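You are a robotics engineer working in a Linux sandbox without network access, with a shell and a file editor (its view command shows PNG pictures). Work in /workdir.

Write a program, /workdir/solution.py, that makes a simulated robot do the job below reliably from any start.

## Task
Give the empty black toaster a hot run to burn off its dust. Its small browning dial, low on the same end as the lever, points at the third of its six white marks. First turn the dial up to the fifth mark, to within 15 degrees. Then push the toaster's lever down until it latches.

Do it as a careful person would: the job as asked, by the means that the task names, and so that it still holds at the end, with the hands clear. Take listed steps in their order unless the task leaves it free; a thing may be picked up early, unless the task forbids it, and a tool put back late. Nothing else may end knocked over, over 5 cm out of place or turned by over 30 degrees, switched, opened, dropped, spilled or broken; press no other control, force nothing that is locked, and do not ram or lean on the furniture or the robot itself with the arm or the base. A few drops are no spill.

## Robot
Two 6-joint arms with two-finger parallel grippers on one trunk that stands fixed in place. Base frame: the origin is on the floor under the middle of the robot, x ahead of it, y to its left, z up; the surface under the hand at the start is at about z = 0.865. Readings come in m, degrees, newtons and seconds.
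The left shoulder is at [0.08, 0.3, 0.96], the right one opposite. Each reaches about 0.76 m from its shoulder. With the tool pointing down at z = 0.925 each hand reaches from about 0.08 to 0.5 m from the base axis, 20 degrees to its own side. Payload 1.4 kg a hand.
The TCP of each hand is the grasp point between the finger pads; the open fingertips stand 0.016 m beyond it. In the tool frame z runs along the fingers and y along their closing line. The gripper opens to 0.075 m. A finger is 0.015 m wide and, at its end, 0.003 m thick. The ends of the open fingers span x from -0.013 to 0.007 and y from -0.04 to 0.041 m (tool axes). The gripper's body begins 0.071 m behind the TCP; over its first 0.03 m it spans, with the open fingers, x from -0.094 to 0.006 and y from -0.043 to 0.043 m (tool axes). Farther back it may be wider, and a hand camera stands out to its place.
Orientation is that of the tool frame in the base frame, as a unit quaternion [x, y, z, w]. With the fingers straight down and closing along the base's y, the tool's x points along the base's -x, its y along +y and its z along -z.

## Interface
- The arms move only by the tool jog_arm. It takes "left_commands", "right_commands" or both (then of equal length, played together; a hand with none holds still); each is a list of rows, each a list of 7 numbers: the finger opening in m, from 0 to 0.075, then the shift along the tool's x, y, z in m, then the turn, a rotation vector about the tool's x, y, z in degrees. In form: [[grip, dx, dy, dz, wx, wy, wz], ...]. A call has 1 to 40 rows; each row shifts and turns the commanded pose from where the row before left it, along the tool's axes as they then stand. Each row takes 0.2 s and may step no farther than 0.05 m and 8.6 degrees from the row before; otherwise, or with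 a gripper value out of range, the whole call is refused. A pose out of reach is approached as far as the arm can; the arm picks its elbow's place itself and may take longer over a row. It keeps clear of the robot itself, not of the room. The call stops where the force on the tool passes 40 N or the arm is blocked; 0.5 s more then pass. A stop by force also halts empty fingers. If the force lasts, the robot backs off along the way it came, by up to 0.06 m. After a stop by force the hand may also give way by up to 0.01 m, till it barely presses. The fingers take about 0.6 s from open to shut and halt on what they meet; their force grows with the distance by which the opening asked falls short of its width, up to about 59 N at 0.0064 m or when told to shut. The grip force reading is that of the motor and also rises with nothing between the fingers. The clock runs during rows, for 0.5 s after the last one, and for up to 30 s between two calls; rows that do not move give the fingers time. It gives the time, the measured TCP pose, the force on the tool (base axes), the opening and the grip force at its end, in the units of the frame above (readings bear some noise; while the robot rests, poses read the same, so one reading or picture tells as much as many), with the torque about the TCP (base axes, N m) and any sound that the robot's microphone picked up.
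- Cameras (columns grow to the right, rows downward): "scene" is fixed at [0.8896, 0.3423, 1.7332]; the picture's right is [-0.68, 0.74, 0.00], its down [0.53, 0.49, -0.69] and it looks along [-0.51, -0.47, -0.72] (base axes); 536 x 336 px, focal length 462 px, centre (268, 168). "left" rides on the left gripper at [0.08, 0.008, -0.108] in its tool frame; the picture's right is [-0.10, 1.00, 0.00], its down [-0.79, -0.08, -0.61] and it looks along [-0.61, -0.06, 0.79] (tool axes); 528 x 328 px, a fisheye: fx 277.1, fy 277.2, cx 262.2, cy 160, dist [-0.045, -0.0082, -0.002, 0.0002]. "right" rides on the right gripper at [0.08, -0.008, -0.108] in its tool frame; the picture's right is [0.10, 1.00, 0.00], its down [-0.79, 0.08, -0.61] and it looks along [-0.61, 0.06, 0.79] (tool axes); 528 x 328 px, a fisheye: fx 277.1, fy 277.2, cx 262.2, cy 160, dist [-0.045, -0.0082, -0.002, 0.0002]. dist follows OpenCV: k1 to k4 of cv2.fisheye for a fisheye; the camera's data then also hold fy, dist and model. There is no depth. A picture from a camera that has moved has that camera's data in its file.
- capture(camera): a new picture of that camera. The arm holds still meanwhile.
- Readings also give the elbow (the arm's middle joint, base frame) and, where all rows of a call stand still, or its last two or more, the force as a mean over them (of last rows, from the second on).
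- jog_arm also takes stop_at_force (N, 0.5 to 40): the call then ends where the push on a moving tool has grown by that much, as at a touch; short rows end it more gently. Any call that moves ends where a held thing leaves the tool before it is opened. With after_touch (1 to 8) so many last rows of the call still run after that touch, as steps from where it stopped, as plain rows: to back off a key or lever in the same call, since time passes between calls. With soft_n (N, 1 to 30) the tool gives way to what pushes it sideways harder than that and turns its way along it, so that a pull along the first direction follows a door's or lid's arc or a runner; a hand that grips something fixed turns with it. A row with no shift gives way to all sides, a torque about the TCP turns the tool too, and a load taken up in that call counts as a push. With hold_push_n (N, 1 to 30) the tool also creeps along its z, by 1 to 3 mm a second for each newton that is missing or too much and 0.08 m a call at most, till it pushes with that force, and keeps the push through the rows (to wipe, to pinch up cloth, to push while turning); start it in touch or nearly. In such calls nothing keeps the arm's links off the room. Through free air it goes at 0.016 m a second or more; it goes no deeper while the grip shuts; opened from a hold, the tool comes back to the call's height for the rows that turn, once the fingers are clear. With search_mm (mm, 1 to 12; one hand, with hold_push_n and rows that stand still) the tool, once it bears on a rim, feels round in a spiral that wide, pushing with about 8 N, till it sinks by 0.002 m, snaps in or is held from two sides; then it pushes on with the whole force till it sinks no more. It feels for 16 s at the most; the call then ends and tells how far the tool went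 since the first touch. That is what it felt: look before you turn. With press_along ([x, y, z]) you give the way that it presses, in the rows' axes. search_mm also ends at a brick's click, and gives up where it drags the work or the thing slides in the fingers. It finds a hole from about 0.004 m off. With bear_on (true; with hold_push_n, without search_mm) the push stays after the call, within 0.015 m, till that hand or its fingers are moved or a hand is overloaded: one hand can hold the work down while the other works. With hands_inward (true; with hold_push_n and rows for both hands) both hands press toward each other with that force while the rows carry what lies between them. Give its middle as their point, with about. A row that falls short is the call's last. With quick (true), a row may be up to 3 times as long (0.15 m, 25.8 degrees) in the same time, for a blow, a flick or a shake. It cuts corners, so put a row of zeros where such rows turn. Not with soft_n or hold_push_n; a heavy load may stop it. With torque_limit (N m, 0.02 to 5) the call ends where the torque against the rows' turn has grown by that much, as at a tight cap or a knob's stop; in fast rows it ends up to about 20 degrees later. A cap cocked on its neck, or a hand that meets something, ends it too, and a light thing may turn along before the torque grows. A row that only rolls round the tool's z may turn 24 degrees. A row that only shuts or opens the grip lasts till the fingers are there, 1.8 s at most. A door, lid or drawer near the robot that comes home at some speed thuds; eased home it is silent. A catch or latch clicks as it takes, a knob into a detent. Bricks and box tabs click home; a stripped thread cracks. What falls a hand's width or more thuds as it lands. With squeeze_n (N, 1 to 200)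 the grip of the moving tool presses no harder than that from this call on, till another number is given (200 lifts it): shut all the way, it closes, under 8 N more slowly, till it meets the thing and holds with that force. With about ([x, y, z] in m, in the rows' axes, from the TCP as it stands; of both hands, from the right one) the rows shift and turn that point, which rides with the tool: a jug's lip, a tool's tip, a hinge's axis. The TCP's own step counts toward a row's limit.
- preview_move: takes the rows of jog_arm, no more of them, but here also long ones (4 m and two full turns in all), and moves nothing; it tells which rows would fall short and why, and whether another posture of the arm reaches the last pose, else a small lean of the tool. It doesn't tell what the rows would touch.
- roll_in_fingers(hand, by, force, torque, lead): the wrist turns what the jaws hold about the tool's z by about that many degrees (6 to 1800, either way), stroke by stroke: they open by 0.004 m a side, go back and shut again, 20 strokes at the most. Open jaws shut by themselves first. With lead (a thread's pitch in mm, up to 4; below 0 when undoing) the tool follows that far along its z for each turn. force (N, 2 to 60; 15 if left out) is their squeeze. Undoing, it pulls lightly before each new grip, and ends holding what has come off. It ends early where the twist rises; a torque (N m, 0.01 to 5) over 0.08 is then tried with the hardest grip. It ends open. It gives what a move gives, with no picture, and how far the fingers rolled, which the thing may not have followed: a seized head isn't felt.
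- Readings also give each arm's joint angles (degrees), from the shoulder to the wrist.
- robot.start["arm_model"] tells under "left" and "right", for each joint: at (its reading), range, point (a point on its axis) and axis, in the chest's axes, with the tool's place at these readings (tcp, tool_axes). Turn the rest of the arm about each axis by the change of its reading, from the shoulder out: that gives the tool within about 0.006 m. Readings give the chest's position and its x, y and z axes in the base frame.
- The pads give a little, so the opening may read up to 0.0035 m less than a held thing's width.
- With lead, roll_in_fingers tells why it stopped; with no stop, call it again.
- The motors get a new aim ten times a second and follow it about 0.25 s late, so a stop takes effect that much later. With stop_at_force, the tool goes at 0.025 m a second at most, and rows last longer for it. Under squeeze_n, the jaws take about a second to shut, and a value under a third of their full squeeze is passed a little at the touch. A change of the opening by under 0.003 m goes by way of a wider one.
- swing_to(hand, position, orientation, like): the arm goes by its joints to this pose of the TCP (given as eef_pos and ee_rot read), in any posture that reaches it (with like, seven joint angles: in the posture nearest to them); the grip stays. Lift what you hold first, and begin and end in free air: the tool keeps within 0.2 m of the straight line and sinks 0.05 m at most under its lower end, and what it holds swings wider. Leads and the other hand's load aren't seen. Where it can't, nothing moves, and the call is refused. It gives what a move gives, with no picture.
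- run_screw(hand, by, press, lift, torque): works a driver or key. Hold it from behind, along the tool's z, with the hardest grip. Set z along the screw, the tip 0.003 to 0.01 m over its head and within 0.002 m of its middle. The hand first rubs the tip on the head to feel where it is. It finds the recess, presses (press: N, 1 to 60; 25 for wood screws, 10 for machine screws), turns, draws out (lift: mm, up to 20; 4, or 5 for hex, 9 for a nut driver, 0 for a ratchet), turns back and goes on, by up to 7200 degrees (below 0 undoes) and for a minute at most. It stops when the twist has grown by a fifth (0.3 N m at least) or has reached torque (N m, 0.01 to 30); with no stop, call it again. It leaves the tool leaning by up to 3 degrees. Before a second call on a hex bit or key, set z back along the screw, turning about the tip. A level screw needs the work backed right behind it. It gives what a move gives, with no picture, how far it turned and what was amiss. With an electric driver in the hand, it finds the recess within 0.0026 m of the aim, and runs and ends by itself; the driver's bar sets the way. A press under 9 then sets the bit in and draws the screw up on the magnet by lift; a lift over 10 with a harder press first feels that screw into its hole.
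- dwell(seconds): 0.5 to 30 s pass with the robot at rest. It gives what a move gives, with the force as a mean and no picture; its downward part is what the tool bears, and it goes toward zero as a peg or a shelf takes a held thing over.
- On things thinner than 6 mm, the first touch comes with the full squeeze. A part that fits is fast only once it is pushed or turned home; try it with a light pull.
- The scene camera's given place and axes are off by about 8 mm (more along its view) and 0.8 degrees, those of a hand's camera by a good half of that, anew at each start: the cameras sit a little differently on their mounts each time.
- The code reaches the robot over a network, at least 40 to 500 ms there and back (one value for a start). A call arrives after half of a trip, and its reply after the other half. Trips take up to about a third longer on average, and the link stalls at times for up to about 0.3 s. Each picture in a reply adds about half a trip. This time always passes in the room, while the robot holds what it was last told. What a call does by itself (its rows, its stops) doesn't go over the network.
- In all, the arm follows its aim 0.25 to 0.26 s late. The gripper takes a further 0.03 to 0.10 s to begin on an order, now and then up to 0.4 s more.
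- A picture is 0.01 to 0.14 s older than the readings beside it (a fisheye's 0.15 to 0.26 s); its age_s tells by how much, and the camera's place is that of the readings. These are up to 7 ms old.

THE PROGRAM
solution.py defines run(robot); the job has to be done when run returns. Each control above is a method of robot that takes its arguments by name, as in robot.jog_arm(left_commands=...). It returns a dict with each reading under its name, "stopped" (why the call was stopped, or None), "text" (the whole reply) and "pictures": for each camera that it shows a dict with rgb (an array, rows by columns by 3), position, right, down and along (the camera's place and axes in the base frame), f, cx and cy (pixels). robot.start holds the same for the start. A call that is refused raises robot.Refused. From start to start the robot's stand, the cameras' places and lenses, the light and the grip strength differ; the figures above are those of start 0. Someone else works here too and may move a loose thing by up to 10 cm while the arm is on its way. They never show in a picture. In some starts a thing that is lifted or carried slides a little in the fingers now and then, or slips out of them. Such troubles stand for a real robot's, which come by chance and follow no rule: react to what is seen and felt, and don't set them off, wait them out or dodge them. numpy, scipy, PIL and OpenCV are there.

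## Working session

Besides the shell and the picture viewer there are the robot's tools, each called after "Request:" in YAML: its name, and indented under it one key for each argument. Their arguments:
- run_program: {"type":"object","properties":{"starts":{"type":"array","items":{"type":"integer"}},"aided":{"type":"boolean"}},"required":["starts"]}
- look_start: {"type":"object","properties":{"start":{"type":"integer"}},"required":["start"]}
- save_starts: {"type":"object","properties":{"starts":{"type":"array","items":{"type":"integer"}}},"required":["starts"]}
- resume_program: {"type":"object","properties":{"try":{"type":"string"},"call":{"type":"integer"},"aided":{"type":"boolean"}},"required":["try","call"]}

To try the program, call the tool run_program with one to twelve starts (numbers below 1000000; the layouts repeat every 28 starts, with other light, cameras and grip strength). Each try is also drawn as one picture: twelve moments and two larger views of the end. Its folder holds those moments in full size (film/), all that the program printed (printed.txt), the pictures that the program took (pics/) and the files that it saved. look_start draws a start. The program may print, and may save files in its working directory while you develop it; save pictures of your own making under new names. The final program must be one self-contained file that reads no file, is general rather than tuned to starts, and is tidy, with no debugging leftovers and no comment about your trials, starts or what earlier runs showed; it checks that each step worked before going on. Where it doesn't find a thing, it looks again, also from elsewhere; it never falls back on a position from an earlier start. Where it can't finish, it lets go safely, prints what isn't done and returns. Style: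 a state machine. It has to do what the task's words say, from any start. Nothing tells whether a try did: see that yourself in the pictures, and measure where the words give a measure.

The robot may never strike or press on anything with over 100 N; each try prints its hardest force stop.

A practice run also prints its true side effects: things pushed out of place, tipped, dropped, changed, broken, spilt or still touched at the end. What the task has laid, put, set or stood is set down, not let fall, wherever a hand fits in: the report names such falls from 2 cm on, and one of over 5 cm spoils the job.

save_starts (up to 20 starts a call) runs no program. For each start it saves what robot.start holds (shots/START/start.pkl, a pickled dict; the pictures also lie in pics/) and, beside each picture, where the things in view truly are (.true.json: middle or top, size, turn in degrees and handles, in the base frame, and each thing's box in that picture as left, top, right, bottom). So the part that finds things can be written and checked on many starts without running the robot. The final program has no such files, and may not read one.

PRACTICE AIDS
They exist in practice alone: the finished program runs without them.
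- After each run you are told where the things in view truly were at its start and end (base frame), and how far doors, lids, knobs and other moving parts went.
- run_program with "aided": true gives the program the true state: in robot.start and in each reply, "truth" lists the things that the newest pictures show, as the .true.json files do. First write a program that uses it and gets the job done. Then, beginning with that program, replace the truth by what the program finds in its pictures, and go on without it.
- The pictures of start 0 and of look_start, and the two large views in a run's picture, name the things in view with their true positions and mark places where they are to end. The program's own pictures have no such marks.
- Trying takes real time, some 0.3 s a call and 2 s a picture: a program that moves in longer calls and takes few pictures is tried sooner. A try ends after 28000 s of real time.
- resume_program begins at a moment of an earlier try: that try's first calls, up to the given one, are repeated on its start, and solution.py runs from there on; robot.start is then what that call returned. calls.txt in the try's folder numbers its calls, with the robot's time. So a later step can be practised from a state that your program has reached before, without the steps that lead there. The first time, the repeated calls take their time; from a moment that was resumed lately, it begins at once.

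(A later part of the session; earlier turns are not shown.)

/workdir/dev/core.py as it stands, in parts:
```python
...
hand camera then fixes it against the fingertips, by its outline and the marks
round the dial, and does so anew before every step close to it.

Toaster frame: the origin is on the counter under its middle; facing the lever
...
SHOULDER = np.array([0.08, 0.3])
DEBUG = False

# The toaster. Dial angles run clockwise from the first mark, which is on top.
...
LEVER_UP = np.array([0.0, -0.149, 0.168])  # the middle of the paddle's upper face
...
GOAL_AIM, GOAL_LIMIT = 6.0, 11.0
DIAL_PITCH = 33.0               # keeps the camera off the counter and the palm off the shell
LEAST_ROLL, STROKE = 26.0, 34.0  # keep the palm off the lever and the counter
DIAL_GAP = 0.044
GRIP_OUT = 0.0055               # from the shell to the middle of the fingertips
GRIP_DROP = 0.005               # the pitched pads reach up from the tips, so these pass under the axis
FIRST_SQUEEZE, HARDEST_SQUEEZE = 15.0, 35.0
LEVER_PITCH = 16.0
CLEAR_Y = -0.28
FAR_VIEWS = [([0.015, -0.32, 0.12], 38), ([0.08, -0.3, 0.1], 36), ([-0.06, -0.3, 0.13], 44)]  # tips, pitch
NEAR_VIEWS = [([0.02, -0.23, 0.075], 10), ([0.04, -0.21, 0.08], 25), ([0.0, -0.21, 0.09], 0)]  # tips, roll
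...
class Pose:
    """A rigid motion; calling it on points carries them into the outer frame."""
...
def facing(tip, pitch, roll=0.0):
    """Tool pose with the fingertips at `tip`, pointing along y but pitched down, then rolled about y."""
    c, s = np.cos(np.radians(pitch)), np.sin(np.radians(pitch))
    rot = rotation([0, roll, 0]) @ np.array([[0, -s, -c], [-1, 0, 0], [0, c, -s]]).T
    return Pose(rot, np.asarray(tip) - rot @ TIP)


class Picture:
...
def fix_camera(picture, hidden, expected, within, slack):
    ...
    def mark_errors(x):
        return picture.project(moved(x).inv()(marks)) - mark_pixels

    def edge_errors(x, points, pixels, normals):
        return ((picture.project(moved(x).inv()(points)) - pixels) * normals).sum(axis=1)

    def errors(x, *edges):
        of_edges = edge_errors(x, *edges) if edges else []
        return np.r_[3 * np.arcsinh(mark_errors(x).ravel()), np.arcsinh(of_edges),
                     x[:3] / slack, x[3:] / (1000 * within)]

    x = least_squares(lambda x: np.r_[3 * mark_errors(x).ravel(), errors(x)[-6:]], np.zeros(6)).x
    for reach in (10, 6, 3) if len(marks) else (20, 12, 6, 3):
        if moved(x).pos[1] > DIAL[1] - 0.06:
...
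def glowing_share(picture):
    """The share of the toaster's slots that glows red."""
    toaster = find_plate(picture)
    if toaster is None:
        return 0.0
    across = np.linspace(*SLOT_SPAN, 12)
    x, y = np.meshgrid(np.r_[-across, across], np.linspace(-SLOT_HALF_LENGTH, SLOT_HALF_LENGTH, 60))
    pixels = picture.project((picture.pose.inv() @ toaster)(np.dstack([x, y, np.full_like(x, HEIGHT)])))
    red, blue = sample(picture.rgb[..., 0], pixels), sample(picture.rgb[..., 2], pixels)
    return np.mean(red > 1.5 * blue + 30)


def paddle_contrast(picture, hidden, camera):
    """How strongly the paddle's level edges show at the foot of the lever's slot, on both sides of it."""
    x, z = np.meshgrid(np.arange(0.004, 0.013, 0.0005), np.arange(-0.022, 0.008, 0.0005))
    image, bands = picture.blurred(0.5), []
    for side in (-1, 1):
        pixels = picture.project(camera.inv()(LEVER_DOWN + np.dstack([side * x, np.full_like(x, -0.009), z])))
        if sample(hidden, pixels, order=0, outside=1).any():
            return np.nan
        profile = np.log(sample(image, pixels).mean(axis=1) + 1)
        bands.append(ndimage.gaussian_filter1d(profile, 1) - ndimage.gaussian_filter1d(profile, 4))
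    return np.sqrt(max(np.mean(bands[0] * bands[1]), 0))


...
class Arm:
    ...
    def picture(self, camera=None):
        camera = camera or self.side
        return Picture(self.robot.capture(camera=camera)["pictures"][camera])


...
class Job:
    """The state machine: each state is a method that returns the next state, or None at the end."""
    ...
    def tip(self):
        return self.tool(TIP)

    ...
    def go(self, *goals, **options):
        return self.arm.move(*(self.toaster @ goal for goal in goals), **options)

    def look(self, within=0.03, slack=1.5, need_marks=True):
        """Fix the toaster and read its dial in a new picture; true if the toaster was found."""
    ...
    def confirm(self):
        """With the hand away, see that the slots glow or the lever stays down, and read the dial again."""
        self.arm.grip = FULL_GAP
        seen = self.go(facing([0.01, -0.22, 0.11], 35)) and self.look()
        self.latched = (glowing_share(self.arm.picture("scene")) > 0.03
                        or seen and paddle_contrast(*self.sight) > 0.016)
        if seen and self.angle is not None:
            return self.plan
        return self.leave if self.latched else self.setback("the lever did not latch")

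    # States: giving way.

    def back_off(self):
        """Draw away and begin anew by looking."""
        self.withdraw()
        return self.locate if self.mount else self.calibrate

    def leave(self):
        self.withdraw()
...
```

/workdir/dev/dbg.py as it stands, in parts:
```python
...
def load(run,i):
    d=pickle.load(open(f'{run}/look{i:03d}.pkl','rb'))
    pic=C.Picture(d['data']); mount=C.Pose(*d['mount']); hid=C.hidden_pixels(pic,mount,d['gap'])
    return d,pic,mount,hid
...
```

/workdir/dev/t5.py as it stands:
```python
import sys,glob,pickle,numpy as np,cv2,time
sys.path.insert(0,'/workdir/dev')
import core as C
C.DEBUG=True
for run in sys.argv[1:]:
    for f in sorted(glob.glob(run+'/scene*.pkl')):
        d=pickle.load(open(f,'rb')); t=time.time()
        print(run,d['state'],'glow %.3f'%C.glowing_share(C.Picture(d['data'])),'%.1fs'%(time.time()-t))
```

```bash
cd /workdir; cat > dev/trouble.py <<'E'

_T = dict()
def _once(k, n=1):
    _T[k] = _T.get(k, 0) + 1
    return _T[k] == n
def _shift(job, d):
    print('!! belief shifted', d); job.toaster = job.toaster @ Pose(pos=d)
_rng = lambda job: np.random.default_rng(int(abs(job.robot.start['left_eef_pos'][0] * 1e4 + job.robot.start['right_eef_pos'][1] * 1e5)) + len(_T))
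def _before(name, n, f):
    g = getattr(Job, name)
    def h(self):
        if _once(name, n): f(self)
        return g(self)
    h.__name__ = name; setattr(Job, name, h)
def _any(job):
    a = _rng(job).uniform(0, 6.283); _shift(job, [0.1 * np.cos(a), 0.1 * np.sin(a), 0])
def _side(r):
    def f(job):
        a = _rng(job).uniform(3.14, 6.283); _shift(job, [r * np.cos(a), r * np.sin(a), 0])
    return f
_before('look_from_afar', 1, _any)
_before('read_dial', 1, _side(0.08))
_before('reach_dial', 2, _side(0.05))
_before('reach_lever', 1, _side(0.06))
_pl = Job.press_lever
def press_lever(self):
    if _once('press'):
        print('!! short press'); self.presses += 1
        for _ in range(3):
            self.go(facing(LEVER_UP + [0, 0, self.tip[2] - LEVER_UP[2] - 0.02], LEVER_PITCH), step=0.005); self.look(need_marks=False)
        return self.release_lever
    return _pl(self)
Job.press_lever = press_lever
E
cat > dev/paddle.py <<'E'

_cf = Job.confirm
def confirm(self):
    r = _cf(self); print('paddle %.3f' % paddle_contrast(*self.sight), 'latched', self.latched); return r
Job.confirm = confirm
E
cat dev/core.py dev/hooks.py dev/trouble.py dev/paddle.py > solution.py; python -c "import solution"
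```

```text
(no output)
```

Request:
run_program:
  starts: [8,9,10]
  aided: true

```text
start 8: the program ran to its end; ended at 148 s after 122 calls; force stops 0; side effects: none; picture: runs/010_start8/film.png
truly, at the start (base frame, m): toaster browning dial middle [0.599, -0.04, 0.903], turned to 100.0 degrees (shut 0.0, open 250.0); toaster lever middle [0.692, -0.104, 0.991], slid to -0.0 (shut 0.0, open 0.076); linen drawer middle [0.57, -0.063, 0.746], slid to -0.0 (shut 0.0, open 0.38); toaster middle [0.712, -0.128, 0.96], turned -140.0 degrees; slice of bread middle [0.694, -0.51, 0.894]; cutlery drawer middle [0.57, 0.597, 0.746], slid to 0.0 (shut 0.0, open 0.38); measuring jug middle [0.705, 0.49, 0.937], turned -130.0 degrees; toaster cancel button middle [0.647, -0.004, 0.903], slid to -0.0 (shut 0.0, open 0.002)
truly, at the end (base frame, m): toaster browning dial middle [0.599, -0.04, 0.903], turned to 200.1 degrees (shut 0.0, open 250.0); toaster lever middle [0.692, -0.104, 0.916], slid to 0.0754 (shut 0.0, open 0.076); toaster cancel button middle [0.647, -0.004, 0.903], slid to -0.0 (shut 0.0, open 0.002); toaster middle [0.712, -0.128, 0.96], turned -140.0 degrees; linen drawer middle [0.57, -0.063, 0.746], slid to -0.0 (shut 0.0, open 0.38); slice of bread middle [0.694, -0.51, 0.894]; spray bottle trigger middle [0.949, 0.133, 1.09], turned to -0.0 degrees (shut 0.0, open 20.0)
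truly, parts that move: toaster browning dial turns from 0 (shut) to 250 (open) degrees: 100 at the start, 99.9 to 201 on the way, 200.1 at the end; toaster lever slides from 0 (shut) to 76 (open) mm: -0 at the start, -0 to 76 on the way, 75.4 at the end; linen drawer slides from 0 (shut) to 380 (open) mm: -0 at the start, -0 to -0 on the way, -0 at the end; cutlery drawer slides from 0 (shut) to 380 (open) mm: 0 at the start, 0 to 0 on the way, 0 at the end; toaster cancel button slides from 0 (shut) to 2 (open) mm: -0 at the start, -0 to -0 on the way, -0 at the end; spray bottle trigger turns from 0 (shut) to 20 (open) degrees: -0 at the start, -0 to -0 on the way, -0 at the end; dial turns from 0 (shut) to 355 (open) degrees: 0 at the start, 0 to 0 on the way, 0 at the end
2, -0.128, 0.96], -140.0)
  jog t=127.2 n=4 F [0.7, -0.3, 3.4] gap 0.0 0.1 elbow 84.8  
look 41 True tip-dial [-30.7 -12.6  97. ] tip-lever [ -0.7   1.4 -33. ] pitch 15.1 roll 0.0 yaw 0.4 jump [-0.6  0.8  0.3] [ 0.  -0.1 -0.4] angle None [200.2, 0.0328] ([0.712, -0.128, 0.96], -140.0)
  jog t=129.1 n=4 F [0.9, -0.2, 4.3] gap 0.0 0.1 elbow 86.2  
look 42 True tip-dial [-31.5 -12.8  86.1] tip-lever [ -1.5   1.2 -43.9] pitch 15.6 roll 0.4 yaw 0.7 jump [-0.9  0.5  1.2] [-0.1  0.1 -0.3] angle None [200.2, 0.0445] ([0.712, -0.128, 0.96], -140.0)
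  jog t=131.1 n=4 F [-0.1, 0.7, 4.5] gap 0.0 0.0 elbow 88.2  
look 43 True tip-dial [-31.9 -12.6  75.6] tip-lever [ -1.9   1.4 -54.4] pitch 15.3 roll 0.9 yaw 0.1 jump [-0.7  0.5  1. ] [-0.1  0.1 -0. ] angle None [200.1, 0.0558] ([0.712, -0.128, 0.96], -140.0)
  jog t=132.9 n=4 F [1.0, -0.6, 4.9] gap 0.0 0.1 elbow 90.1  
look 44 True tip-dial [-29.1 -15.8  55. ] tip-lever [  0.9  -1.8 -75. ] pitch 16.6 roll -0.0 yaw -1.0 jump [ 0.6  0.  -0.7] [0.  0.  0.7] angle 198.6 [200.1, 0.0759] ([0.712, -0.128, 0.96], -140.0)
  jog t=134.4 n=2 F [-3.6, 1.1, 4.6] gap 0.0 0.0 elbow 90.1  
look 45 True tip-dial [-27.3 -12.6  55. ] tip-lever [  2.7   1.4 -75. ] pitch 15.4 roll 0.2 yaw -0.1 jump [1.7 0.7 0.5] [ 0.1  0.  -0.1] angle 198.9 [200.1, 0.076] ([0.712, -0.128, 0.96], -140.0)
  jog t=136.0 n=2 F [-4.1, 0.9, 3.6] gap 0.0 0.1 elbow 90.1  
look 46 True tip-dial [-27.5 -10.4  55. ] tip-lever [  2.5   3.6 -75. ] pitch 14.7 roll 0.6 yaw 0.2 jump [1.2 0.9 0.1] [-0.  0.  0.] angle 198.6 [200.1, 0.076] ([0.712, -0.128, 0.96], -140.0)
  jog t=137.5 n=2 F [-3.0, -0.6, 5.5] gap 0.0 0.0 elbow 90.2  
look 47 True tip-dial [-29.6 -11.1  55. ] tip-lever [  0.4   2.9 -75. ] pitch 14.5 roll 0.6 yaw 0.1 jump [0.4 0.2 0.6] [0.1 0.1 0. ] angle 198.1 [200.1, 0.076] ([0.712, -0.128, 0.96], -140.0)
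== release_lever
  jog t=139.4 n=4 F [0.1, -0.6, 0.8] gap 0.0 0.0 elbow 88.1  
  jog t=141.2 n=4 F [4.1, -1.1, 0.2] gap 0.0 0.0 elbow 101.7  
== confirm
  jog t=142.9 n=4 F [-5.2, 2.4, -2.5] gap 0.0744 0.1 elbow 87.4  
look 48 True tip-dial [-22.8 -93.1  71. ] tip-lever [  7.2 -79.1 -59. ] pitch 34.8 roll -0.1 yaw -0.3 jump [-1.7 -5.3 -2.3] [-0.4 -0.1  0.2] angle 199.6 [200.1, 0.0754] ([0.712, -0.128, 0.96], -140.0)
glow 0.000
paddle 0.036 latched True
== plan
== leave
  jog t=146.1 n=4 F [4.4, -1.3, 1.7] gap 0.0744 0.0 elbow 95.9  
  jog t=147.5 n=2 F [4.1, -2.0, -0.2] gap 0.0744 0.1 elbow 95.9  
Done: the dial is at its fifth mark and the lever is latched.

start 9: the program ran to its end; ended at 134 s after 102 calls; force stops 0; side effects: none; picture: runs/010_start9/film.png
truly, at the start (base frame, m): toaster browning dial middle [0.549, -0.04, 0.903], turned to 100.0 degrees (shut 0.0, open 250.0); toaster lever middle [0.642, -0.104, 0.991], slid to -0.0 (shut 0.0, open 0.076); toaster middle [0.662, -0.128, 0.96], turned -140.0 degrees; slice of bread middle [0.644, -0.51, 0.894]; measuring jug middle [0.655, 0.49, 0.937], turned -130.0 degrees; toaster cancel button middle [0.597, -0.004, 0.903], slid to -0.0 (shut 0.0, open 0.002); wooden board middle [0.735, -0.53, 0.876], turned -2.0 degrees; rice beaker middle [0.815, 0.4, 0.92], turned -90.0 degrees; mug middle [0.62, 0.665, 0.912], turned -150.0 degrees; teaspoon middle [0.75, 0.58, 0.872], turned -85.0 degrees
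truly, at the end (base frame, m): toaster browning dial middle [0.549, -0.04, 0.903], turned to 200.0 degrees (shut 0.0, open 250.0); toaster lever middle [0.642, -0.104, 0.916], slid to 0.0754 (shut 0.0, open 0.076); toaster cancel button middle [0.597, -0.004, 0.903], slid to -0.0 (shut 0.0, open 0.002); toaster middle [0.662, -0.128, 0.96], turned -140.0 degrees; slice of bread middle [0.644, -0.51, 0.894]; wooden board middle [0.735, -0.53, 0.876], turned -2.0 degrees; spray bottle trigger middle [0.899, 0.133, 1.09], turned to -0.0 degrees (shut 0.0, open 20.0)
truly, parts that move: toaster browning dial turns from 0 (shut) to 250 (open) degrees: 100 at the start, 100 to 200.2 on the way, 200 at the end; toaster lever slides from 0 (shut) to 76 (open) mm: -0 at the start, -0 to 76 on the way, 75.4 at the end; toaster cancel button slides from 0 (shut) to 2 (open) mm: -0 at the start, -0 to -0 on the way, -0 at the end; dial turns from 0 (shut) to 355 (open) degrees: 0 at the start, 0 to 0 on the way, 0 at the end; spray bottle trigger turns from 0 (shut) to 20 (open) degrees: -0 at the start, -0 to -0 on the way, -0 at the end
2.4 n=4 F [-0.6, 0.4, 2.6] gap 0.0002 0.0 elbow 93.8  
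look 33 True tip-dial [-32.2 -13.2 104.6] tip-lever [ -2.2   0.8 -25.4] pitch 14.8 roll 0.5 yaw 0.2 jump [-0.9 -0.4 -0.8] [ 0.3  0.1 -0.2] angle None [200.1, 0.0249] ([0.662, -0.128, 0.96], -140.0)
  jog t=114.4 n=4 F [0.4, 0.8, 3.2] gap 0.0002 0.1 elbow 95.2  
look 34 True tip-dial [-30.9 -13.2  94.6] tip-lever [ -0.9   0.8 -35.4] pitch 15.1 roll 0.5 yaw 0.4 jump [-0.5 -0.3  0.7] [-0.1 -0.1 -0.4] angle None [200.1, 0.0353] ([0.662, -0.128, 0.96], -140.0)
  jog t=116.5 n=4 F [-0.1, 1.3, 3.3] gap 0.0002 0.2 elbow 97.0  
look 35 True tip-dial [-30.3 -14.6  83.9] tip-lever [ -0.3  -0.6 -46.1] pitch 15.5 roll 0.5 yaw 0.1 jump [-0.2 -0.3  1.1] [-0.1  0.1 -0. ] angle None [200.1, 0.0465] ([0.662, -0.128, 0.96], -140.0)
  jog t=118.6 n=4 F [0.5, 0.0, 2.5] gap 0.0002 0.1 elbow 99.0  
look 36 True tip-dial [-27.1 -19.3  55. ] tip-lever [  2.9  -5.3 -75. ] pitch 18.0 roll -0.7 yaw -0.6 jump [-0.2 -1.6 -0.4] [-0.3  0.2  0.7] angle 198.0 [200.0, 0.0758] ([0.662, -0.128, 0.96], -140.0)
  jog t=120.3 n=2 F [-0.2, -0.8, 4.1] gap 0.0002 0.0 elbow 100.1  
look 37 True tip-dial [-29.2 -13.8  55.2] tip-lever [  0.8   0.2 -74.8] pitch 15.3 roll 0.5 yaw -0.6 jump [1.  0.1 0.3] [ 0.  -0.1 -0.2] angle 198.7 [200.0, 0.0757] ([0.662, -0.128, 0.96], -140.0)
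  jog t=121.9 n=2 F [-4.1, 1.0, 4.0] gap 0.0002 0.0 elbow 99.9  
look 38 True tip-dial [-27.9 -11.9  55. ] tip-lever [  2.1   2.1 -75. ] pitch 14.9 roll 0.6 yaw 0.1 jump [1.4 0.2 0.5] [ 0.1 -0.  -0.1] angle 198.6 [200.0, 0.0759] ([0.662, -0.128, 0.96], -140.0)
  jog t=123.6 n=2 F [-2.9, 0.8, 4.7] gap 0.0002 0.0 elbow 99.6  
look 39 True tip-dial [-29.1 -11.3  54.9] tip-lever [  0.9   2.7 -75.1] pitch 14.5 roll 0.5 yaw 0.6 jump [0.8 0.3 0.3] [0.1 0.  0.1] angle 198.3 [200.0, 0.076] ([0.662, -0.128, 0.96], -140.0)
== release_lever
  jog t=125.7 n=4 F [0.6, 0.2, -1.5] gap 0.0002 0.0 elbow 96.9  
  jog t=127.5 n=4 F [3.0, -1.4, -0.7] gap 0.0002 0.1 elbow 108.7  
== confirm
  jog t=129.3 n=4 F [-4.4, 1.9, -0.9] gap 0.0751 0.0 elbow 93.6  
look 40 True tip-dial [-25.6 -86.5  79. ] tip-lever [  4.4 -72.5 -51. ] pitch 34.3 roll 1.0 yaw -0.5 jump [-5.3  0.8  0.3] [-0.3  0.5  0.8] angle 198.9 [200.0, 0.0754] ([0.662, -0.128, 0.96], -140.0)
glow 0.212
paddle 0.036 latched True
== plan
== leave
  jog t=132.6 n=5 F [2.6, -0.8, -0.3] gap 0.0751 0.0 elbow 100.9  
  jog t=134.0 n=2 F [3.9, -1.3, 0.2] gap 0.0751 0.0 elbow 100.9  
Done: the dial is at its fifth mark and the lever is latched.

start 10: the program ran to its end; ended at 156 s after 122 calls; force stops 0; side effects: none; picture: runs/010_start10/film.png
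truly, at the start (base frame, m): toaster browning dial middle [0.599, -0.09, 0.903], turned to 100.0 degrees (shut 0.0, open 250.0); toaster lever middle [0.692, -0.154, 0.991], slid to -0.0 (shut 0.0, open 0.076); linen drawer middle [0.57, -0.113, 0.746], slid to -0.0 (shut 0.0, open 0.38); cutlery drawer middle [0.57, 0.547, 0.746], slid to 0.0 (shut 0.0, open 0.38); toaster middle [0.712, -0.178, 0.96], turned -140.0 degrees; measuring jug middle [0.705, 0.44, 0.937], turned -130.0 degrees; toaster cancel button middle [0.647, -0.054, 0.903], slid to -0.0 (shut 0.0, open 0.002); slice of bread middle [0.694, -0.56, 0.894]; mug middle [0.67, 0.615, 0.912], turned -150.0 degrees
truly, at the end (base frame, m): toaster browning dial middle [0.599, -0.09, 0.903], turned to 200.1 degrees (shut 0.0, open 250.0); toaster lever middle [0.692, -0.154, 0.916], slid to 0.0754 (shut 0.0, open 0.076); toaster cancel button middle [0.647, -0.054, 0.903], slid to -0.0 (shut 0.0, open 0.002); linen drawer middle [0.57, -0.113, 0.746], slid to -0.0 (shut 0.0, open 0.38); toaster middle [0.712, -0.178, 0.96], turned -140.0 degrees; slice of bread middle [0.694, -0.56, 0.894]; spray bottle trigger middle [0.949, 0.083, 1.09], turned to -0.0 degrees (shut 0.0, open 20.0)
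truly, parts that move: toaster browning dial turns from 0 (shut) to 250 (open) degrees: 100 at the start, 100 to 200.6 on the way, 200.1 at the end; toaster lever slides from 0 (shut) to 76 (open) mm: -0 at the start, -0 to 76 on the way, 75.4 at the end; linen drawer slides from 0 (shut) to 380 (open) mm: -0 at the start, -0 to -0 on the way, -0 at the end; cutlery drawer slides from 0 (shut) to 380 (open) mm: 0 at the start, 0 to 0 on the way, 0 at the end; toaster cancel button slides from 0 (shut) to 2 (open) mm: -0 at the start, -0 to -0 on the way, -0 at the end; dial turns from 0 (shut) to 355 (open) degrees: 0 at the start, 0 to 0 on the way, 0 at the end; spray bottle trigger turns from 0 (shut) to 20 (open) degrees: -0 at the start, -0 to -0 on the way, -0 at the end
)
  jog t=134.8 n=4 F [0.4, -0.7, 3.2] gap 0.0001 0.0 elbow 74.9  
look 41 True tip-dial [-29.1 -12.8  97.5] tip-lever [  0.9   1.2 -32.5] pitch 15.2 roll 0.3 yaw 0.3 jump [0.8 0.4 0.5] [-0.   0.  -0.4] angle None [200.2, 0.0323] ([0.712, -0.178, 0.96], -140.0)
  jog t=136.9 n=4 F [-0.5, 0.0, 4.6] gap 0.0001 0.0 elbow 76.7  
look 42 True tip-dial [-30.1 -13.9  87. ] tip-lever [ -0.1   0.1 -43. ] pitch 15.4 roll 0.3 yaw 0.2 jump [-0.6 -0.1  0.8] [ 0.  -0.1 -0.4] angle None [200.2, 0.0434] ([0.712, -0.178, 0.96], -140.0)
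  jog t=139.0 n=4 F [-0.9, 0.7, 4.0] gap 0.0001 0.1 elbow 78.3  
look 43 True tip-dial [-30.3 -13.2  77.4] tip-lever [ -0.3   0.8 -52.6] pitch 15.3 roll 0.4 yaw 0.3 jump [0.1 0.2 1. ] [-0.   0.1  0. ] angle None [200.1, 0.0538] ([0.712, -0.178, 0.96], -140.0)
  jog t=141.1 n=4 F [-2.3, 1.5, 3.2] gap 0.0001 0.1 elbow 80.2  
look 44 True tip-dial [-27.9 -16.3  55. ] tip-lever [  2.1  -2.3 -75. ] pitch 16.7 roll 0.0 yaw -0.6 jump [ 2.5 -0.3 -0.3] [-0.2  0.1  0.8] angle 198.5 [200.1, 0.0759] ([0.712, -0.178, 0.96], -140.0)
  jog t=142.8 n=2 F [-1.8, 1.2, 4.7] gap 0.0001 0.0 elbow 80.4  
look 45 True tip-dial [-28.7 -12.6  54.9] tip-lever [  1.3   1.4 -75.1] pitch 15.3 roll 0.3 yaw -0.7 jump [ 0.7  0.4 -0.1] [0.2 0.  0.3] angle 198.1 [200.1, 0.0759] ([0.712, -0.178, 0.96], -140.0)
  jog t=144.4 n=2 F [-2.7, 0.4, 5.1] gap 0.0001 0.2 elbow 80.4  
look 46 True tip-dial [-26.3 -11.5  54.9] tip-lever [  3.7   2.5 -75.1] pitch 14.8 roll 0.5 yaw 0.3 jump [2.  0.7 0.4] [ 0.2  0.  -0.1] angle 198.3 [200.1, 0.076] ([0.712, -0.178, 0.96], -140.0)
  jog t=146.1 n=2 F [-3.0, 0.0, 4.2] gap 0.0001 0.0 elbow 80.3  
look 47 True tip-dial [-27.5 -11.2  54.8] tip-lever [  2.5   2.8 -75.2] pitch 14.6 roll 0.4 yaw 0.5 jump [0.6 0.3 0.3] [-0.   0.  -0.1] angle 198.3 [200.1, 0.076] ([0.712, -0.178, 0.96], -140.0)
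== release_lever
  jog t=148.2 n=4 F [0.0, -0.1, 0.9] gap 0.0 0.0 elbow 77.1  
  jog t=150.0 n=4 F [4.7, -2.1, -0.6] gap 0.0001 0.0 elbow 92.9  
== confirm
  jog t=151.9 n=3 F [-4.7, 2.9, -1.2] gap 0.0746 0.1 elbow 76.1  
look 48 True tip-dial [-24.1 -91.   79.4] tip-lever [  5.9 -77.  -50.6] pitch 33.6 roll -0.1 yaw 1.2 jump [-4.3 -3.3 -1.1] [-0.  -0.2 -0.8] angle 199.2 [200.1, 0.0754] ([0.712, -0.178, 0.96], -140.0)
glow 0.000
paddle 0.036 latched True
== plan
== leave
  jog t=155.0 n=4 F [4.3, -2.5, 1.1] gap 0.0746 0.1 elbow 87.0  
  jog t=156.4 n=2 F [4.0, -1.6, 0.6] gap 0.0746 0.0 elbow 87.0  
Done: the dial is at its fifth mark and the lever is latched.
```

```bash
cd /workdir; for s in 8 9 10; do echo "-- $s"; grep -E "^(==|!!|Setback|glow|paddle)|False" runs/010_start$s/printed.txt | cut -c1-60 | tr '\n' ';' | sed 's/== //g'; echo; done; python dev/t5.py runs/010_start* runs/009* runs/008* | grep confirm; python - <<'E'
import pickle,glob,cv2,numpy as np
ims=[pickle.load(open(sorted(glob.glob(f'/workdir/runs/010_start{s}/scene*.pkl'))[-1],'rb'))['data']['rgb'][...,::-1] for s in (8,9,10)]
cv2.imwrite('/workdir/dev/v2.png',np.hstack(ims))
E
```

```text
-- 8
choose_hand;calibrate;locate;!! belief shifted [np.float64(0.05063042653800279), np.float;!! belief shifted [np.float64(-0.07997175470668089), np.floa;read_dial;plan;reach_dial;grip_dial;turn_dial;release_dial;plan;!! belief shifted [np.float64(0.049694889127652575), np.floa;reach_dial;look 11 False tip-dial [ -1.6 -41.6  -2.5] tip-lever [  28.4;Setback: the fingers did not get round the dial.;back_off;locate;read_dial;plan;reach_dial;grip_dial;turn_dial;release_dial;plan;reach_dial;grip_dial;turn_dial;release_dial;plan;!! belief shifted [np.float64(-0.05325243435228468), np.floa;reach_lever;!! short press;release_lever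;confirm;glow 0.000;paddle 0.003 latched False;plan;reach_lever;press_lever;release_lever;confirm;glow 0.000;paddle 0.036 latched True;plan;leave;
-- 9
choose_hand;calibrate;locate;!! belief shifted [np.float64(0.08454176421625406), np.float;!! belief shifted [np.float64(0.05924819532375811), np.float;read_dial;plan;reach_dial;grip_dial;turn_dial;release_dial;plan;!! belief shifted [np.float64(-2.644676212286574e-05), np.fl;reach_dial;grip_dial;turn_dial;release_dial;plan;reach_dial;grip_dial;turn_dial;release_dial;plan;!! belief shifted [np.float64(-0.014716962433259847), np.flo;reach_lever;!! short press;release_lever;confirm;glow 0.000;paddle 0.002 latched False;plan;reach_lever;press_lever;release_lever;confirm;glow 0.212;paddle 0.036 latched True;plan;leave;
-- 10
choose_hand;calibrate;locate;!! belief shifted [np.float64(0.07246819108122601), np.float;!! belief shifted [np.float64(0.07927009193323462), np.float;read_dial;plan;reach_dial;grip_dial;turn_dial;release_dial;plan;!! belief shifted [np.float64(-0.02193883915567323), np.floa;reach_dial;grip_dial;turn_dial;release_dial;plan;reach_dial;grip_dial;turn_dial;release_dial;plan;!! belief shifted [np.float64(0.05584192772056971), np.float;reach_lever;look 20 False tip-dial [-21.8 -83.6  44.4] tip-lever [  8.2 ;Setback: the fingertips did not get over the lever.;back_off;locate;read_dial;plan;reach_lever;!! short press;release_lever;confirm;glow 0.000;paddle 0.002 latched False;plan;reach_lever;press_lever;release_lever;confirm;glow 0.000;paddle 0.036 latched True;plan;leave;
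   plate score 0.93runs/010_start10 confirm glow 0.000 0.8s
   plate score 0.92runs/010_start10 confirm glow 0.000 0.8s
   plate score 0.95runs/010_start8 confirm glow 0.000 1.1s
   plate score 0.94runs/010_start8 confirm glow 0.000 0.8s
   plate score 0.92runs/010_start9 confirm glow 0.000 1.5s
   plate score 0.81runs/010_start9 confirm glow 0.212 1.3s
   plate score 0.94runs/009_start5 confirm glow 0.000 0.8s
   plate score 0.97runs/009_start6 confirm glow 0.000 1.1s
   plate score 0.89runs/009_start7 confirm glow 0.203 1.4s
   plate score 0.88runs/008_start1 confirm glow 0.341 1.1s
   plate score 0.82runs/008_start2 confirm glow 0.186 0.7s
   plate score 0.84runs/008_start3 confirm glow 0.225 1.5s
   plate score 0.90runs/008_start4 confirm glow 0.167 1.5s
```

View /workdir/dev/v2.png

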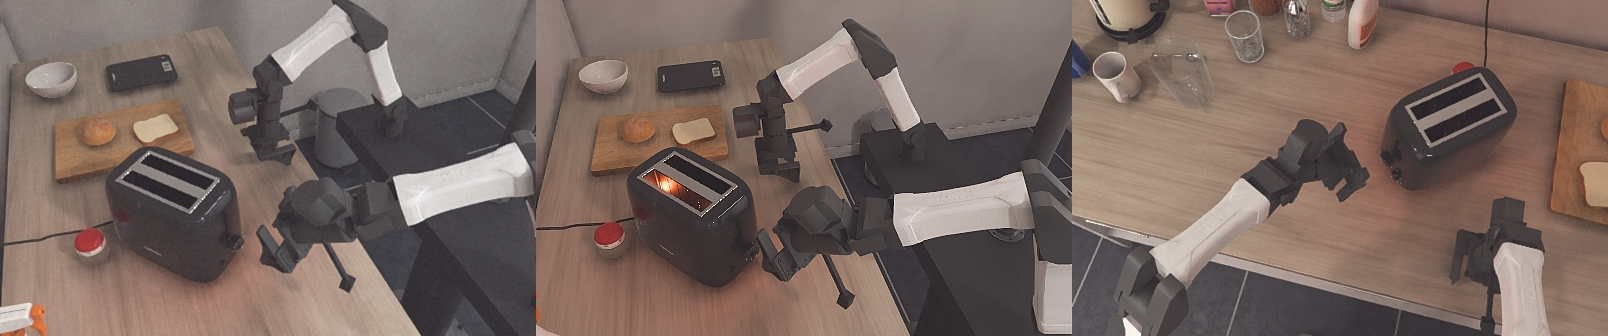

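```bash
cd /workdir; python - <<'E'
import re
s=open('dev/core.py').read()
s=re.sub(r'\n *if DEBUG:[^\n]*','',s).replace('DEBUG = False\n','')
s=s.replace('''        """With the hand away, see that the slots glow or the lever stays down, and read the dial again."""''','''        """With the hand away, see that the lever stays down or the slots glow, and read the dial again."""''')
s=s.replace('''        self.latched = (glowing_share(self.arm.picture("scene")) > 0.03
                        or seen and paddle_contrast(*self.sight) > 0.016)
''','''        self.latched = ((seen and paddle_contrast(*self.sight) > PADDLE_CONTRAST)
                        or glowing_share(self.arm.picture("scene")) > GLOWING_SHARE)
''')
s=s.replace('''CLEAR_Y = -0.28
''','''PADDLE_CONTRAST, GLOWING_SHARE = 0.015, 0.03  # either one tells that the lever has latched
CLEAR_Y = -0.28
''')
s=s.replace('''            return np.nan
''','''            return 0.0
''')
s=s.replace('''    def errors(x, *edges):
        of_edges = edge_errors(x, *edges) if edges else []
        return np.r_[3 * np.arcsinh(mark_errors(x).ravel()), np.arcsinh(of_edges),
                     x[:3] / slack, x[3:] / (1000 * within)]

    x = least_squares(lambda x: np.r_[3 * mark_errors(x).ravel(), errors(x)[-6:]], np.zeros(6)).x
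''','''    def strain(x):
        return np.r_[x[:3] / slack, x[3:] / (1000 * within)]

    def errors(x, *edges):
        return np.r_[3 * np.arcsinh(mark_errors(x).ravel()), np.arcsinh(edge_errors(x, *edges)), strain(x)]

    x = least_squares(lambda x: np.r_[3 * mark_errors(x).ravel(), strain(x)], np.zeros(6)).x
''')
s=s.replace('''DIAL_PITCH = 33.0               # keeps the camera off the counter and the palm off the shell
LEAST_ROLL, STROKE = 26.0, 34.0  # keep the palm off the lever and the counter
DIAL_GAP = 0.044
GRIP_OUT = 0.0055               # from the shell to the middle of the fingertips
GRIP_DROP = 0.005               # the pitched pads reach up from the tips, so these pass under the axis
''','''DIAL_PITCH = 33.0  # keeps the camera off the counter and the palm off the shell
LEAST_ROLL, STROKE = 26.0, 34.0  # keep the palm off the lever and the counter
DIAL_GAP = 0.044
GRIP_OUT = 0.0055  # from the shell to the middle of the fingertips
GRIP_DROP = 0.005  # the pitched pads reach up from the tips, so these pass under the axis
''')
s=s.replace('''round the dial, and does so anew before every step close to it.
''','''round the dial, and does so anew before every step close to it. The dial is
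turned in short strokes, each checked against its pointer; the shut fingertips
then push the lever down.
''')
s=s.replace("# States: giving way.","# States: drawing away.")
open('dev/core.py','w').write(s)
E
cp dev/core.py solution.py; python -m pyflakes solution.py 2>&1 | head; awk 'length>118' solution.py; for c in $(grep -oE '^[A-Z_, ]+ =' solution.py | tr -d '=' | tr ',' ' '); do n=$(grep -cw $c solution.py); [ $n -lt 2 ] && echo unused $c; done; wc -l solution.py; sed -n 1,75p solution.py
```

```text
python3.13: No module named pyflakes
675 solution.py
"""Turn the toaster's browning dial up to its fifth mark, then latch its lever.

The slot plate in the scene picture tells roughly where the toaster stands. The
hand camera then fixes it against the fingertips, by its outline and the marks
round the dial, and does so anew before every step close to it. The dial is
turned in short strokes, each checked against its pointer; the shut fingertips
then push the lever down.

Toaster frame: the origin is on the counter under its middle; facing the lever
end, x runs to the right, y into the toaster and z up. Units: m, degrees, N.
"""
import itertools

import cv2
import numpy as np
from scipy import ndimage
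from scipy.optimize import least_squares
from scipy.spatial import ConvexHull
from scipy.spatial.transform import Rotation

COUNTER_Z = 0.865
SHOULDER = np.array([0.08, 0.3])

# The toaster. Dial angles run clockwise from the first mark, which is on top.
HEIGHT = 0.19
SECTIONS = [  # height, half width and half length of the shell's rounded sections
    (0.0015, 0.0860, 0.1356), (0.02, 0.0864, 0.1396), (0.09, 0.0848, 0.1388),
    (0.14, 0.0832, 0.1369), (0.168, 0.0813, 0.1330), (0.182, 0.0789, 0.1261),
    (HEIGHT, 0.0767, 0.1122)]
SQUARENESS = 3.67
PLATE_HALF = (0.0525, 0.093)
SLOT_SPAN, SLOT_HALF_LENGTH = (0.012, 0.044), 0.085
DIAL = np.array([0.03, -0.135, 0.038])
DIAL_DEPTH = 0.011
DIAL_WIDTH = 0.023
MARK_RADIUS, MARK_SIZE = 0.0224, 0.005
MARK_ANGLES = 50.0 * np.arange(6)
LEVER_UP = np.array([0.0, -0.149, 0.168])  # the middle of the paddle's upper face
LEVER_DOWN = LEVER_UP - [0, 0, 0.076]

# The hand, in the tool frame; a finger's y is counted from its pad.
FULL_GAP = 0.075
TIP = np.array([-0.0015, 0.0, 0.016])
TIP_CORNER = np.array([0.004, 0.0015, 0.016])
FINGER = np.array([
    [0.004, 0, 0.016], [-0.007, 0, 0.016], [0.004, 0.003, 0.016], [0.005, 0.016, -0.024],
    [0.005, 0.024, -0.046], [0.005, 0.026, -0.06], [0.005, 0, -0.062],
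    [-0.06, 0, -0.056], [-0.06, 0.024, -0.056]])
PALM = np.array(list(itertools.product((0.006, -0.09), (-0.045, 0.045), (-0.063, -0.12))))

# The job.
GOAL_ANGLE = MARK_ANGLES[4]
GOAL_AIM, GOAL_LIMIT = 6.0, 11.0
DIAL_PITCH = 33.0  # keeps the camera off the counter and the palm off the shell
LEAST_ROLL, STROKE = 26.0, 34.0  # keep the palm off the lever and the counter
DIAL_GAP = 0.044
GRIP_OUT = 0.0055  # from the shell to the middle of the fingertips
GRIP_DROP = 0.005  # the pitched pads reach up from the tips, so these pass under the axis
FIRST_SQUEEZE, HARDEST_SQUEEZE = 15.0, 35.0
LEVER_PITCH = 16.0
PADDLE_CONTRAST, GLOWING_SHARE = 0.015, 0.03  # either one tells that the lever has latched
CLEAR_Y = -0.28
FAR_VIEWS = [([0.015, -0.32, 0.12], 38), ([0.08, -0.3, 0.1], 36), ([-0.06, -0.3, 0.13], 44)]  # tips, pitch
NEAR_VIEWS = [([0.02, -0.23, 0.075], 10), ([0.04, -0.21, 0.08], 25), ([0.0, -0.21, 0.09], 0)]  # tips, roll
SURVEY_HEADINGS = (0, 20, 40, 60)  # inward from straight ahead of the shoulder
MAX_STROKES, MAX_PRESSES, MAX_SETBACKS = 9, 3, 8


def ring(radius, angles, out=0.0):
    """Points round the dial's axis, `out` in front of the shell."""
    a = np.radians(angles)
    x, z = radius * np.sin(a), radius * np.cos(a)
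    return DIAL + np.stack([x, np.full_like(x, -out), z], axis=-1)
```

Request:
run_program:
  starts: [100,101,102,103,104,105]

```text
start 100: the program ran to its end; ended at 102 s after 75 calls; force stops 0; side effects: none; picture: runs/011_start100/film.png
truly, at the start (base frame, m): toaster browning dial middle [0.599, -0.09, 0.903], turned to 100.0 degrees (shut 0.0, open 250.0); toaster lever middle [0.692, -0.154, 0.991], slid to -0.0 (shut 0.0, open 0.076); linen drawer middle [0.57, -0.113, 0.746], slid to -0.0 (shut 0.0, open 0.38); cutlery drawer middle [0.57, 0.547, 0.746], slid to 0.0 (shut 0.0, open 0.38); toaster middle [0.712, -0.178, 0.96], turned -140.0 degrees; measuring jug middle [0.705, 0.44, 0.937], turned -130.0 degrees; toaster cancel button middle [0.647, -0.054, 0.903], slid to -0.0 (shut 0.0, open 0.002); slice of bread middle [0.694, -0.56, 0.894]; mug middle [0.67, 0.615, 0.912], turned -150.0 degrees
truly, at the end (base frame, m): toaster browning dial middle [0.599, -0.09, 0.903], turned to 199.9 degrees (shut 0.0, open 250.0); toaster lever middle [0.692, -0.154, 0.916], slid to 0.0754 (shut 0.0, open 0.076); toaster cancel button middle [0.647, -0.054, 0.903], slid to -0.0 (shut 0.0, open 0.002); linen drawer middle [0.57, -0.113, 0.746], slid to -0.0 (shut 0.0, open 0.38); toaster middle [0.712, -0.178, 0.96], turned -140.0 degrees; slice of bread middle [0.694, -0.56, 0.894]; spray bottle trigger middle [0.949, 0.083, 1.09], turned to -0.0 degrees (shut 0.0, open 20.0)
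truly, parts that move: toaster browning dial turns from 0 (shut) to 250 (open) degrees: 100 at the start, 99.9 to 199.9 on the way, 199.9 at the end; toaster lever slides from 0 (shut) to 76 (open) mm: -0 at the start, -0 to 75.9 on the way, 75.4 at the end; linen drawer slides from 0 (shut) to 380 (open) mm: -0 at the start, -0 to -0 on the way, -0 at the end; cutlery drawer slides from 0 (shut) to 380 (open) mm: 0 at the start, 0 to 0 on the way, 0 at the end; toaster cancel button slides from 0 (shut) to 2 (open) mm: -0 at the start, -0 to -0 on the way, -0 at the end; dial turns from 0 (shut) to 355 (open) degrees: 0 at the start, 0 to 0 on the way, 0 at the end; spray bottle trigger turns from 0 (shut) to 20 (open) degrees: -0 at the start, -0 to -0 on the way, -0 at the end
Done: the dial is at its fifth mark and the lever is latched.

start 101: the program ran to its end; ended at 131 s after 75 calls; force stops 0; side effects: none; picture: runs/011_start101/film.png
truly, at the start (base frame, m): toaster browning dial middle [0.599, -0.04, 0.903], turned to 100.0 degrees (shut 0.0, open 250.0); toaster lever middle [0.692, -0.104, 0.991], slid to -0.0 (shut 0.0, open 0.076); linen drawer middle [0.57, -0.063, 0.746], slid to -0.0 (shut 0.0, open 0.38); slice of bread middle [0.694, -0.51, 0.894]; toaster middle [0.712, -0.128, 0.96], turned -140.0 degrees; measuring jug middle [0.705, 0.49, 0.937], turned -130.0 degrees; cutlery drawer middle [0.57, 0.597, 0.746], slid to 0.0 (shut 0.0, open 0.38); toaster cancel button middle [0.647, -0.004, 0.903], slid to -0.0 (shut 0.0, open 0.002)
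truly, at the end (base frame, m): toaster browning dial middle [0.599, -0.04, 0.903], turned to 200.1 degrees (shut 0.0, open 250.0); toaster lever middle [0.692, -0.104, 0.916], slid to 0.0754 (shut 0.0, open 0.076); toaster cancel button middle [0.647, -0.004, 0.903], slid to -0.0 (shut 0.0, open 0.002); toaster middle [0.712, -0.128, 0.96], turned -140.0 degrees; linen drawer middle [0.57, -0.063, 0.746], slid to -0.0 (shut 0.0, open 0.38); slice of bread middle [0.694, -0.51, 0.894]; spray bottle trigger middle [0.949, 0.133, 1.09], turned to -0.0 degrees (shut 0.0, open 20.0)
truly, parts that move: toaster browning dial turns from 0 (shut) to 250 (open) degrees: 100 at the start, 99.8 to 201.5 on the way, 200.1 at the end; toaster lever slides from 0 (shut) to 76 (open) mm: -0 at the start, -0 to 75.9 on the way, 75.4 at the end; linen drawer slides from 0 (shut) to 380 (open) mm: -0 at the start, -0 to -0 on the way, -0 at the end; cutlery drawer slides from 0 (shut) to 380 (open) mm: 0 at the start, 0 to 0 on the way, 0 at the end; toaster cancel button slides from 0 (shut) to 2 (open) mm: -0 at the start, -0 to -0 on the way, -0 at the end; dial turns from 0 (shut) to 355 (open) degrees: 0 at the start, 0 to 0 on the way, 0 at the end; spray bottle trigger turns from 0 (shut) to 20 (open) degrees: -0 at the start, -0 to -0 on the way, -0 at the end
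Done: the dial is at its fifth mark and the lever is latched.

start 102: the program ran to its end; ended at 113 s after 75 calls; force stops 0; side effects: none; picture: runs/011_start102/film.png
truly, at the start (base frame, m): toaster browning dial middle [0.599, -0.09, 0.903], turned to 100.0 degrees (shut 0.0, open 250.0); toaster lever middle [0.692, -0.154, 0.991], slid to -0.0 (shut 0.0, open 0.076); linen drawer middle [0.57, -0.113, 0.746], slid to -0.0 (shut 0.0, open 0.38); cutlery drawer middle [0.57, 0.547, 0.746], slid to 0.0 (shut 0.0, open 0.38); toaster middle [0.712, -0.178, 0.96], turned -140.0 degrees; measuring jug middle [0.705, 0.44, 0.937], turned -130.0 degrees; toaster cancel button middle [0.647, -0.054, 0.903], slid to -0.0 (shut 0.0, open 0.002); slice of bread middle [0.694, -0.56, 0.894]; mug middle [0.67, 0.615, 0.912], turned -150.0 degrees
truly, at the end (base frame, m): toaster browning dial middle [0.599, -0.09, 0.903], turned to 200.0 degrees (shut 0.0, open 250.0); toaster lever middle [0.692, -0.154, 0.916], slid to 0.0754 (shut 0.0, open 0.076); toaster cancel button middle [0.647, -0.054, 0.903], slid to -0.0 (shut 0.0, open 0.002); linen drawer middle [0.57, -0.113, 0.746], slid to -0.0 (shut 0.0, open 0.38); toaster middle [0.712, -0.178, 0.96], turned -140.0 degrees; slice of bread middle [0.694, -0.56, 0.894]; spray bottle trigger middle [0.949, 0.083, 1.09], turned to -0.0 degrees (shut 0.0, open 20.0)
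truly, parts that move: toaster browning dial turns from 0 (shut) to 250 (open) degrees: 100 at the start, 100 to 202.7 on the way, 200 at the end; toaster lever slides from 0 (shut) to 76 (open) mm: -0 at the start, -0 to 75.9 on the way, 75.4 at the end; linen drawer slides from 0 (shut) to 380 (open) mm: -0 at the start, -0 to -0 on the way, -0 at the end; cutlery drawer slides from 0 (shut) to 380 (open) mm: 0 at the start, 0 to 0 on the way, 0 at the end; toaster cancel button slides from 0 (shut) to 2 (open) mm: -0 at the start, -0 to -0 on the way, -0 at the end; dial turns from 0 (shut) to 355 (open) degrees: 0 at the start, 0 to 0 on the way, 0 at the end; spray bottle trigger turns from 0 (shut) to 20 (open) degrees: -0 at the start, -0 to -0 on the way, -0 at the end
Done: the dial is at its fifth mark and the lever is latched.

start 103: the program ran to its end; ended at 97 s after 75 calls; force stops 0; side effects: none; picture: runs/011_start103/film.png
truly, at the start (base frame, m): toaster browning dial middle [0.599, -0.04, 0.903], turned to 100.0 degrees (shut 0.0, open 250.0); toaster lever middle [0.692, -0.104, 0.991], slid to -0.0 (shut 0.0, open 0.076); linen drawer middle [0.57, -0.063, 0.746], slid to -0.0 (shut 0.0, open 0.38); slice of bread middle [0.694, -0.51, 0.894]; toaster middle [0.712, -0.128, 0.96], turned -140.0 degrees; measuring jug middle [0.705, 0.49, 0.937], turned -130.0 degrees; cutlery drawer middle [0.57, 0.597, 0.746], slid to 0.0 (shut 0.0, open 0.38); toaster cancel button middle [0.647, -0.004, 0.903], slid to -0.0 (shut 0.0, open 0.002); wooden board middle [0.785, -0.53, 0.876], turned -2.0 degrees
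truly, at the end (base frame, m): toaster browning dial middle [0.599, -0.04, 0.903], turned to 200.0 degrees (shut 0.0, open 250.0); toaster lever middle [0.692, -0.104, 0.916], slid to 0.0754 (shut 0.0, open 0.076); toaster cancel button middle [0.647, -0.004, 0.903], slid to -0.0 (shut 0.0, open 0.002); toaster middle [0.712, -0.128, 0.96], turned -140.0 degrees; linen drawer middle [0.57, -0.063, 0.746], slid to -0.0 (shut 0.0, open 0.38); slice of bread middle [0.694, -0.51, 0.894]; spray bottle trigger middle [0.949, 0.133, 1.09], turned to -0.0 degrees (shut 0.0, open 20.0); wooden board middle [0.785, -0.53, 0.876], turned -2.0 degrees
truly, parts that move: toaster browning dial turns from 0 (shut) to 250 (open) degrees: 100 at the start, 100 to 201.6 on the way, 200 at the end; toaster lever slides from 0 (shut) to 76 (open) mm: -0 at the start, -0 to 75.9 on the way, 75.4 at the end; linen drawer slides from 0 (shut) to 380 (open) mm: -0 at the start, -0 to -0 on the way, -0 at the end; cutlery drawer slides from 0 (shut) to 380 (open) mm: 0 at the start, 0 to 0 on the way, 0 at the end; toaster cancel button slides from 0 (shut) to 2 (open) mm: -0 at the start, -0 to -0 on the way, -0 at the end; dial turns from 0 (shut) to 355 (open) degrees: 0 at the start, 0 to 0 on the way, 0 at the end; spray bottle trigger turns from 0 (shut) to 20 (open) degrees: -0 at the start, -0 to -0 on the way, -0 at the end
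Done: the dial is at its fifth mark and the lever is latched.

start 104: the program ran to its end; ended at 116 s after 75 calls; force stops 0; side effects: none; picture: runs/011_start104/film.png
truly, at the start (base frame, m): toaster browning dial middle [0.599, -0.09, 0.903], turned to 100.0 degrees (shut 0.0, open 250.0); toaster lever middle [0.692, -0.154, 0.991], slid to -0.0 (shut 0.0, open 0.076); linen drawer middle [0.57, -0.113, 0.746], slid to -0.0 (shut 0.0, open 0.38); cutlery drawer middle [0.57, 0.547, 0.746], slid to 0.0 (shut 0.0, open 0.38); toaster middle [0.712, -0.178, 0.96], turned -140.0 degrees; measuring jug middle [0.705, 0.44, 0.937], turned -130.0 degrees; toaster cancel button middle [0.647, -0.054, 0.903], slid to -0.0 (shut 0.0, open 0.002); slice of bread middle [0.694, -0.56, 0.894]; mug middle [0.67, 0.615, 0.912], turned -150.0 degrees
truly, at the end (base frame, m): toaster browning dial middle [0.599, -0.09, 0.903], turned to 200.0 degrees (shut 0.0, open 250.0); toaster lever middle [0.692, -0.154, 0.916], slid to 0.0754 (shut 0.0, open 0.076); toaster cancel button middle [0.647, -0.054, 0.903], slid to -0.0 (shut 0.0, open 0.002); linen drawer middle [0.57, -0.113, 0.746], slid to -0.0 (shut 0.0, open 0.38); toaster middle [0.712, -0.178, 0.96], turned -140.0 degrees; slice of bread middle [0.694, -0.56, 0.894]; spray bottle trigger middle [0.949, 0.083, 1.09], turned to -0.0 degrees (shut 0.0, open 20.0)
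truly, parts that move: toaster browning dial turns from 0 (shut) to 250 (open) degrees: 100 at the start, 100 to 202 on the way, 200 at the end; toaster lever slides from 0 (shut) to 76 (open) mm: -0 at the start, -0 to 75.9 on the way, 75.4 at the end; linen drawer slides from 0 (shut) to 380 (open) mm: -0 at the start, -0 to -0 on the way, -0 at the end; cutlery drawer slides from 0 (shut) to 380 (open) mm: 0 at the start, 0 to 0 on the way, 0 at the end; toaster cancel button slides from 0 (shut) to 2 (open) mm: -0 at the start, -0 to -0 on the way, -0 at the end; spray bottle trigger turns from 0 (shut) to 20 (open) degrees: -0 at the start, -0 to -0 on the way, -0 at the end; dial turns from 0 (shut) to 355 (open) degrees: 0 at the start, 0 to 0 on the way, 0 at the end
Done: the dial is at its fifth mark and the lever is latched.

start 105: the program ran to its end; ended at 134 s after 75 calls; force stops 0; side effects: none; picture: runs/011_start105/film.png
truly, at the start (base frame, m): toaster browning dial middle [0.599, -0.04, 0.903], turned to 100.0 degrees (shut 0.0, open 250.0); toaster lever middle [0.692, -0.104, 0.991], slid to -0.0 (shut 0.0, open 0.076); linen drawer middle [0.57, -0.063, 0.746], slid to -0.0 (shut 0.0, open 0.38); toaster middle [0.712, -0.128, 0.96], turned -140.0 degrees; slice of bread middle [0.694, -0.51, 0.894]; cutlery drawer middle [0.57, 0.597, 0.746], slid to 0.0 (shut 0.0, open 0.38); measuring jug middle [0.705, 0.49, 0.937], turned -130.0 degrees; toaster cancel button middle [0.647, -0.004, 0.903], slid to -0.0 (shut 0.0, open 0.002)
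truly, at the end (base frame, m): toaster browning dial middle [0.599, -0.04, 0.903], turned to 200.1 degrees (shut 0.0, open 250.0); toaster lever middle [0.692, -0.104, 0.916], slid to 0.0754 (shut 0.0, open 0.076); toaster cancel button middle [0.647, -0.004, 0.903], slid to -0.0 (shut 0.0, open 0.002); toaster middle [0.712, -0.128, 0.96], turned -140.0 degrees; linen drawer middle [0.57, -0.063, 0.746], slid to -0.0 (shut 0.0, open 0.38); slice of bread middle [0.694, -0.51, 0.894]; spray bottle trigger middle [0.949, 0.133, 1.09], turned to -0.0 degrees (shut 0.0, open 20.0)
truly, parts that move: toaster browning dial turns from 0 (shut) to 250 (open) degrees: 100 at the start, 99.9 to 200.7 on the way, 200.1 at the end; toaster lever slides from 0 (shut) to 76 (open) mm: -0 at the start, -0 to 75.9 on the way, 75.4 at the end; linen drawer slides from 0 (shut) to 380 (open) mm: -0 at the start, -0 to -0 on the way, -0 at the end; cutlery drawer slides from 0 (shut) to 380 (open) mm: 0 at the start, 0 to 0 on the way, 0 at the end; toaster cancel button slides from 0 (shut) to 2 (open) mm: -0 at the start, -0 to -0 on the way, -0 at the end; spray bottle trigger turns from 0 (shut) to 20 (open) degrees: -0 at the start, -0 to -0 on the way, -0 at the end; dial turns from 0 (shut) to 355 (open) degrees: 0 at the start, 0 to 0 on the way, 0 at the end
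Done: the dial is at its fifth mark and the lever is latched.
```

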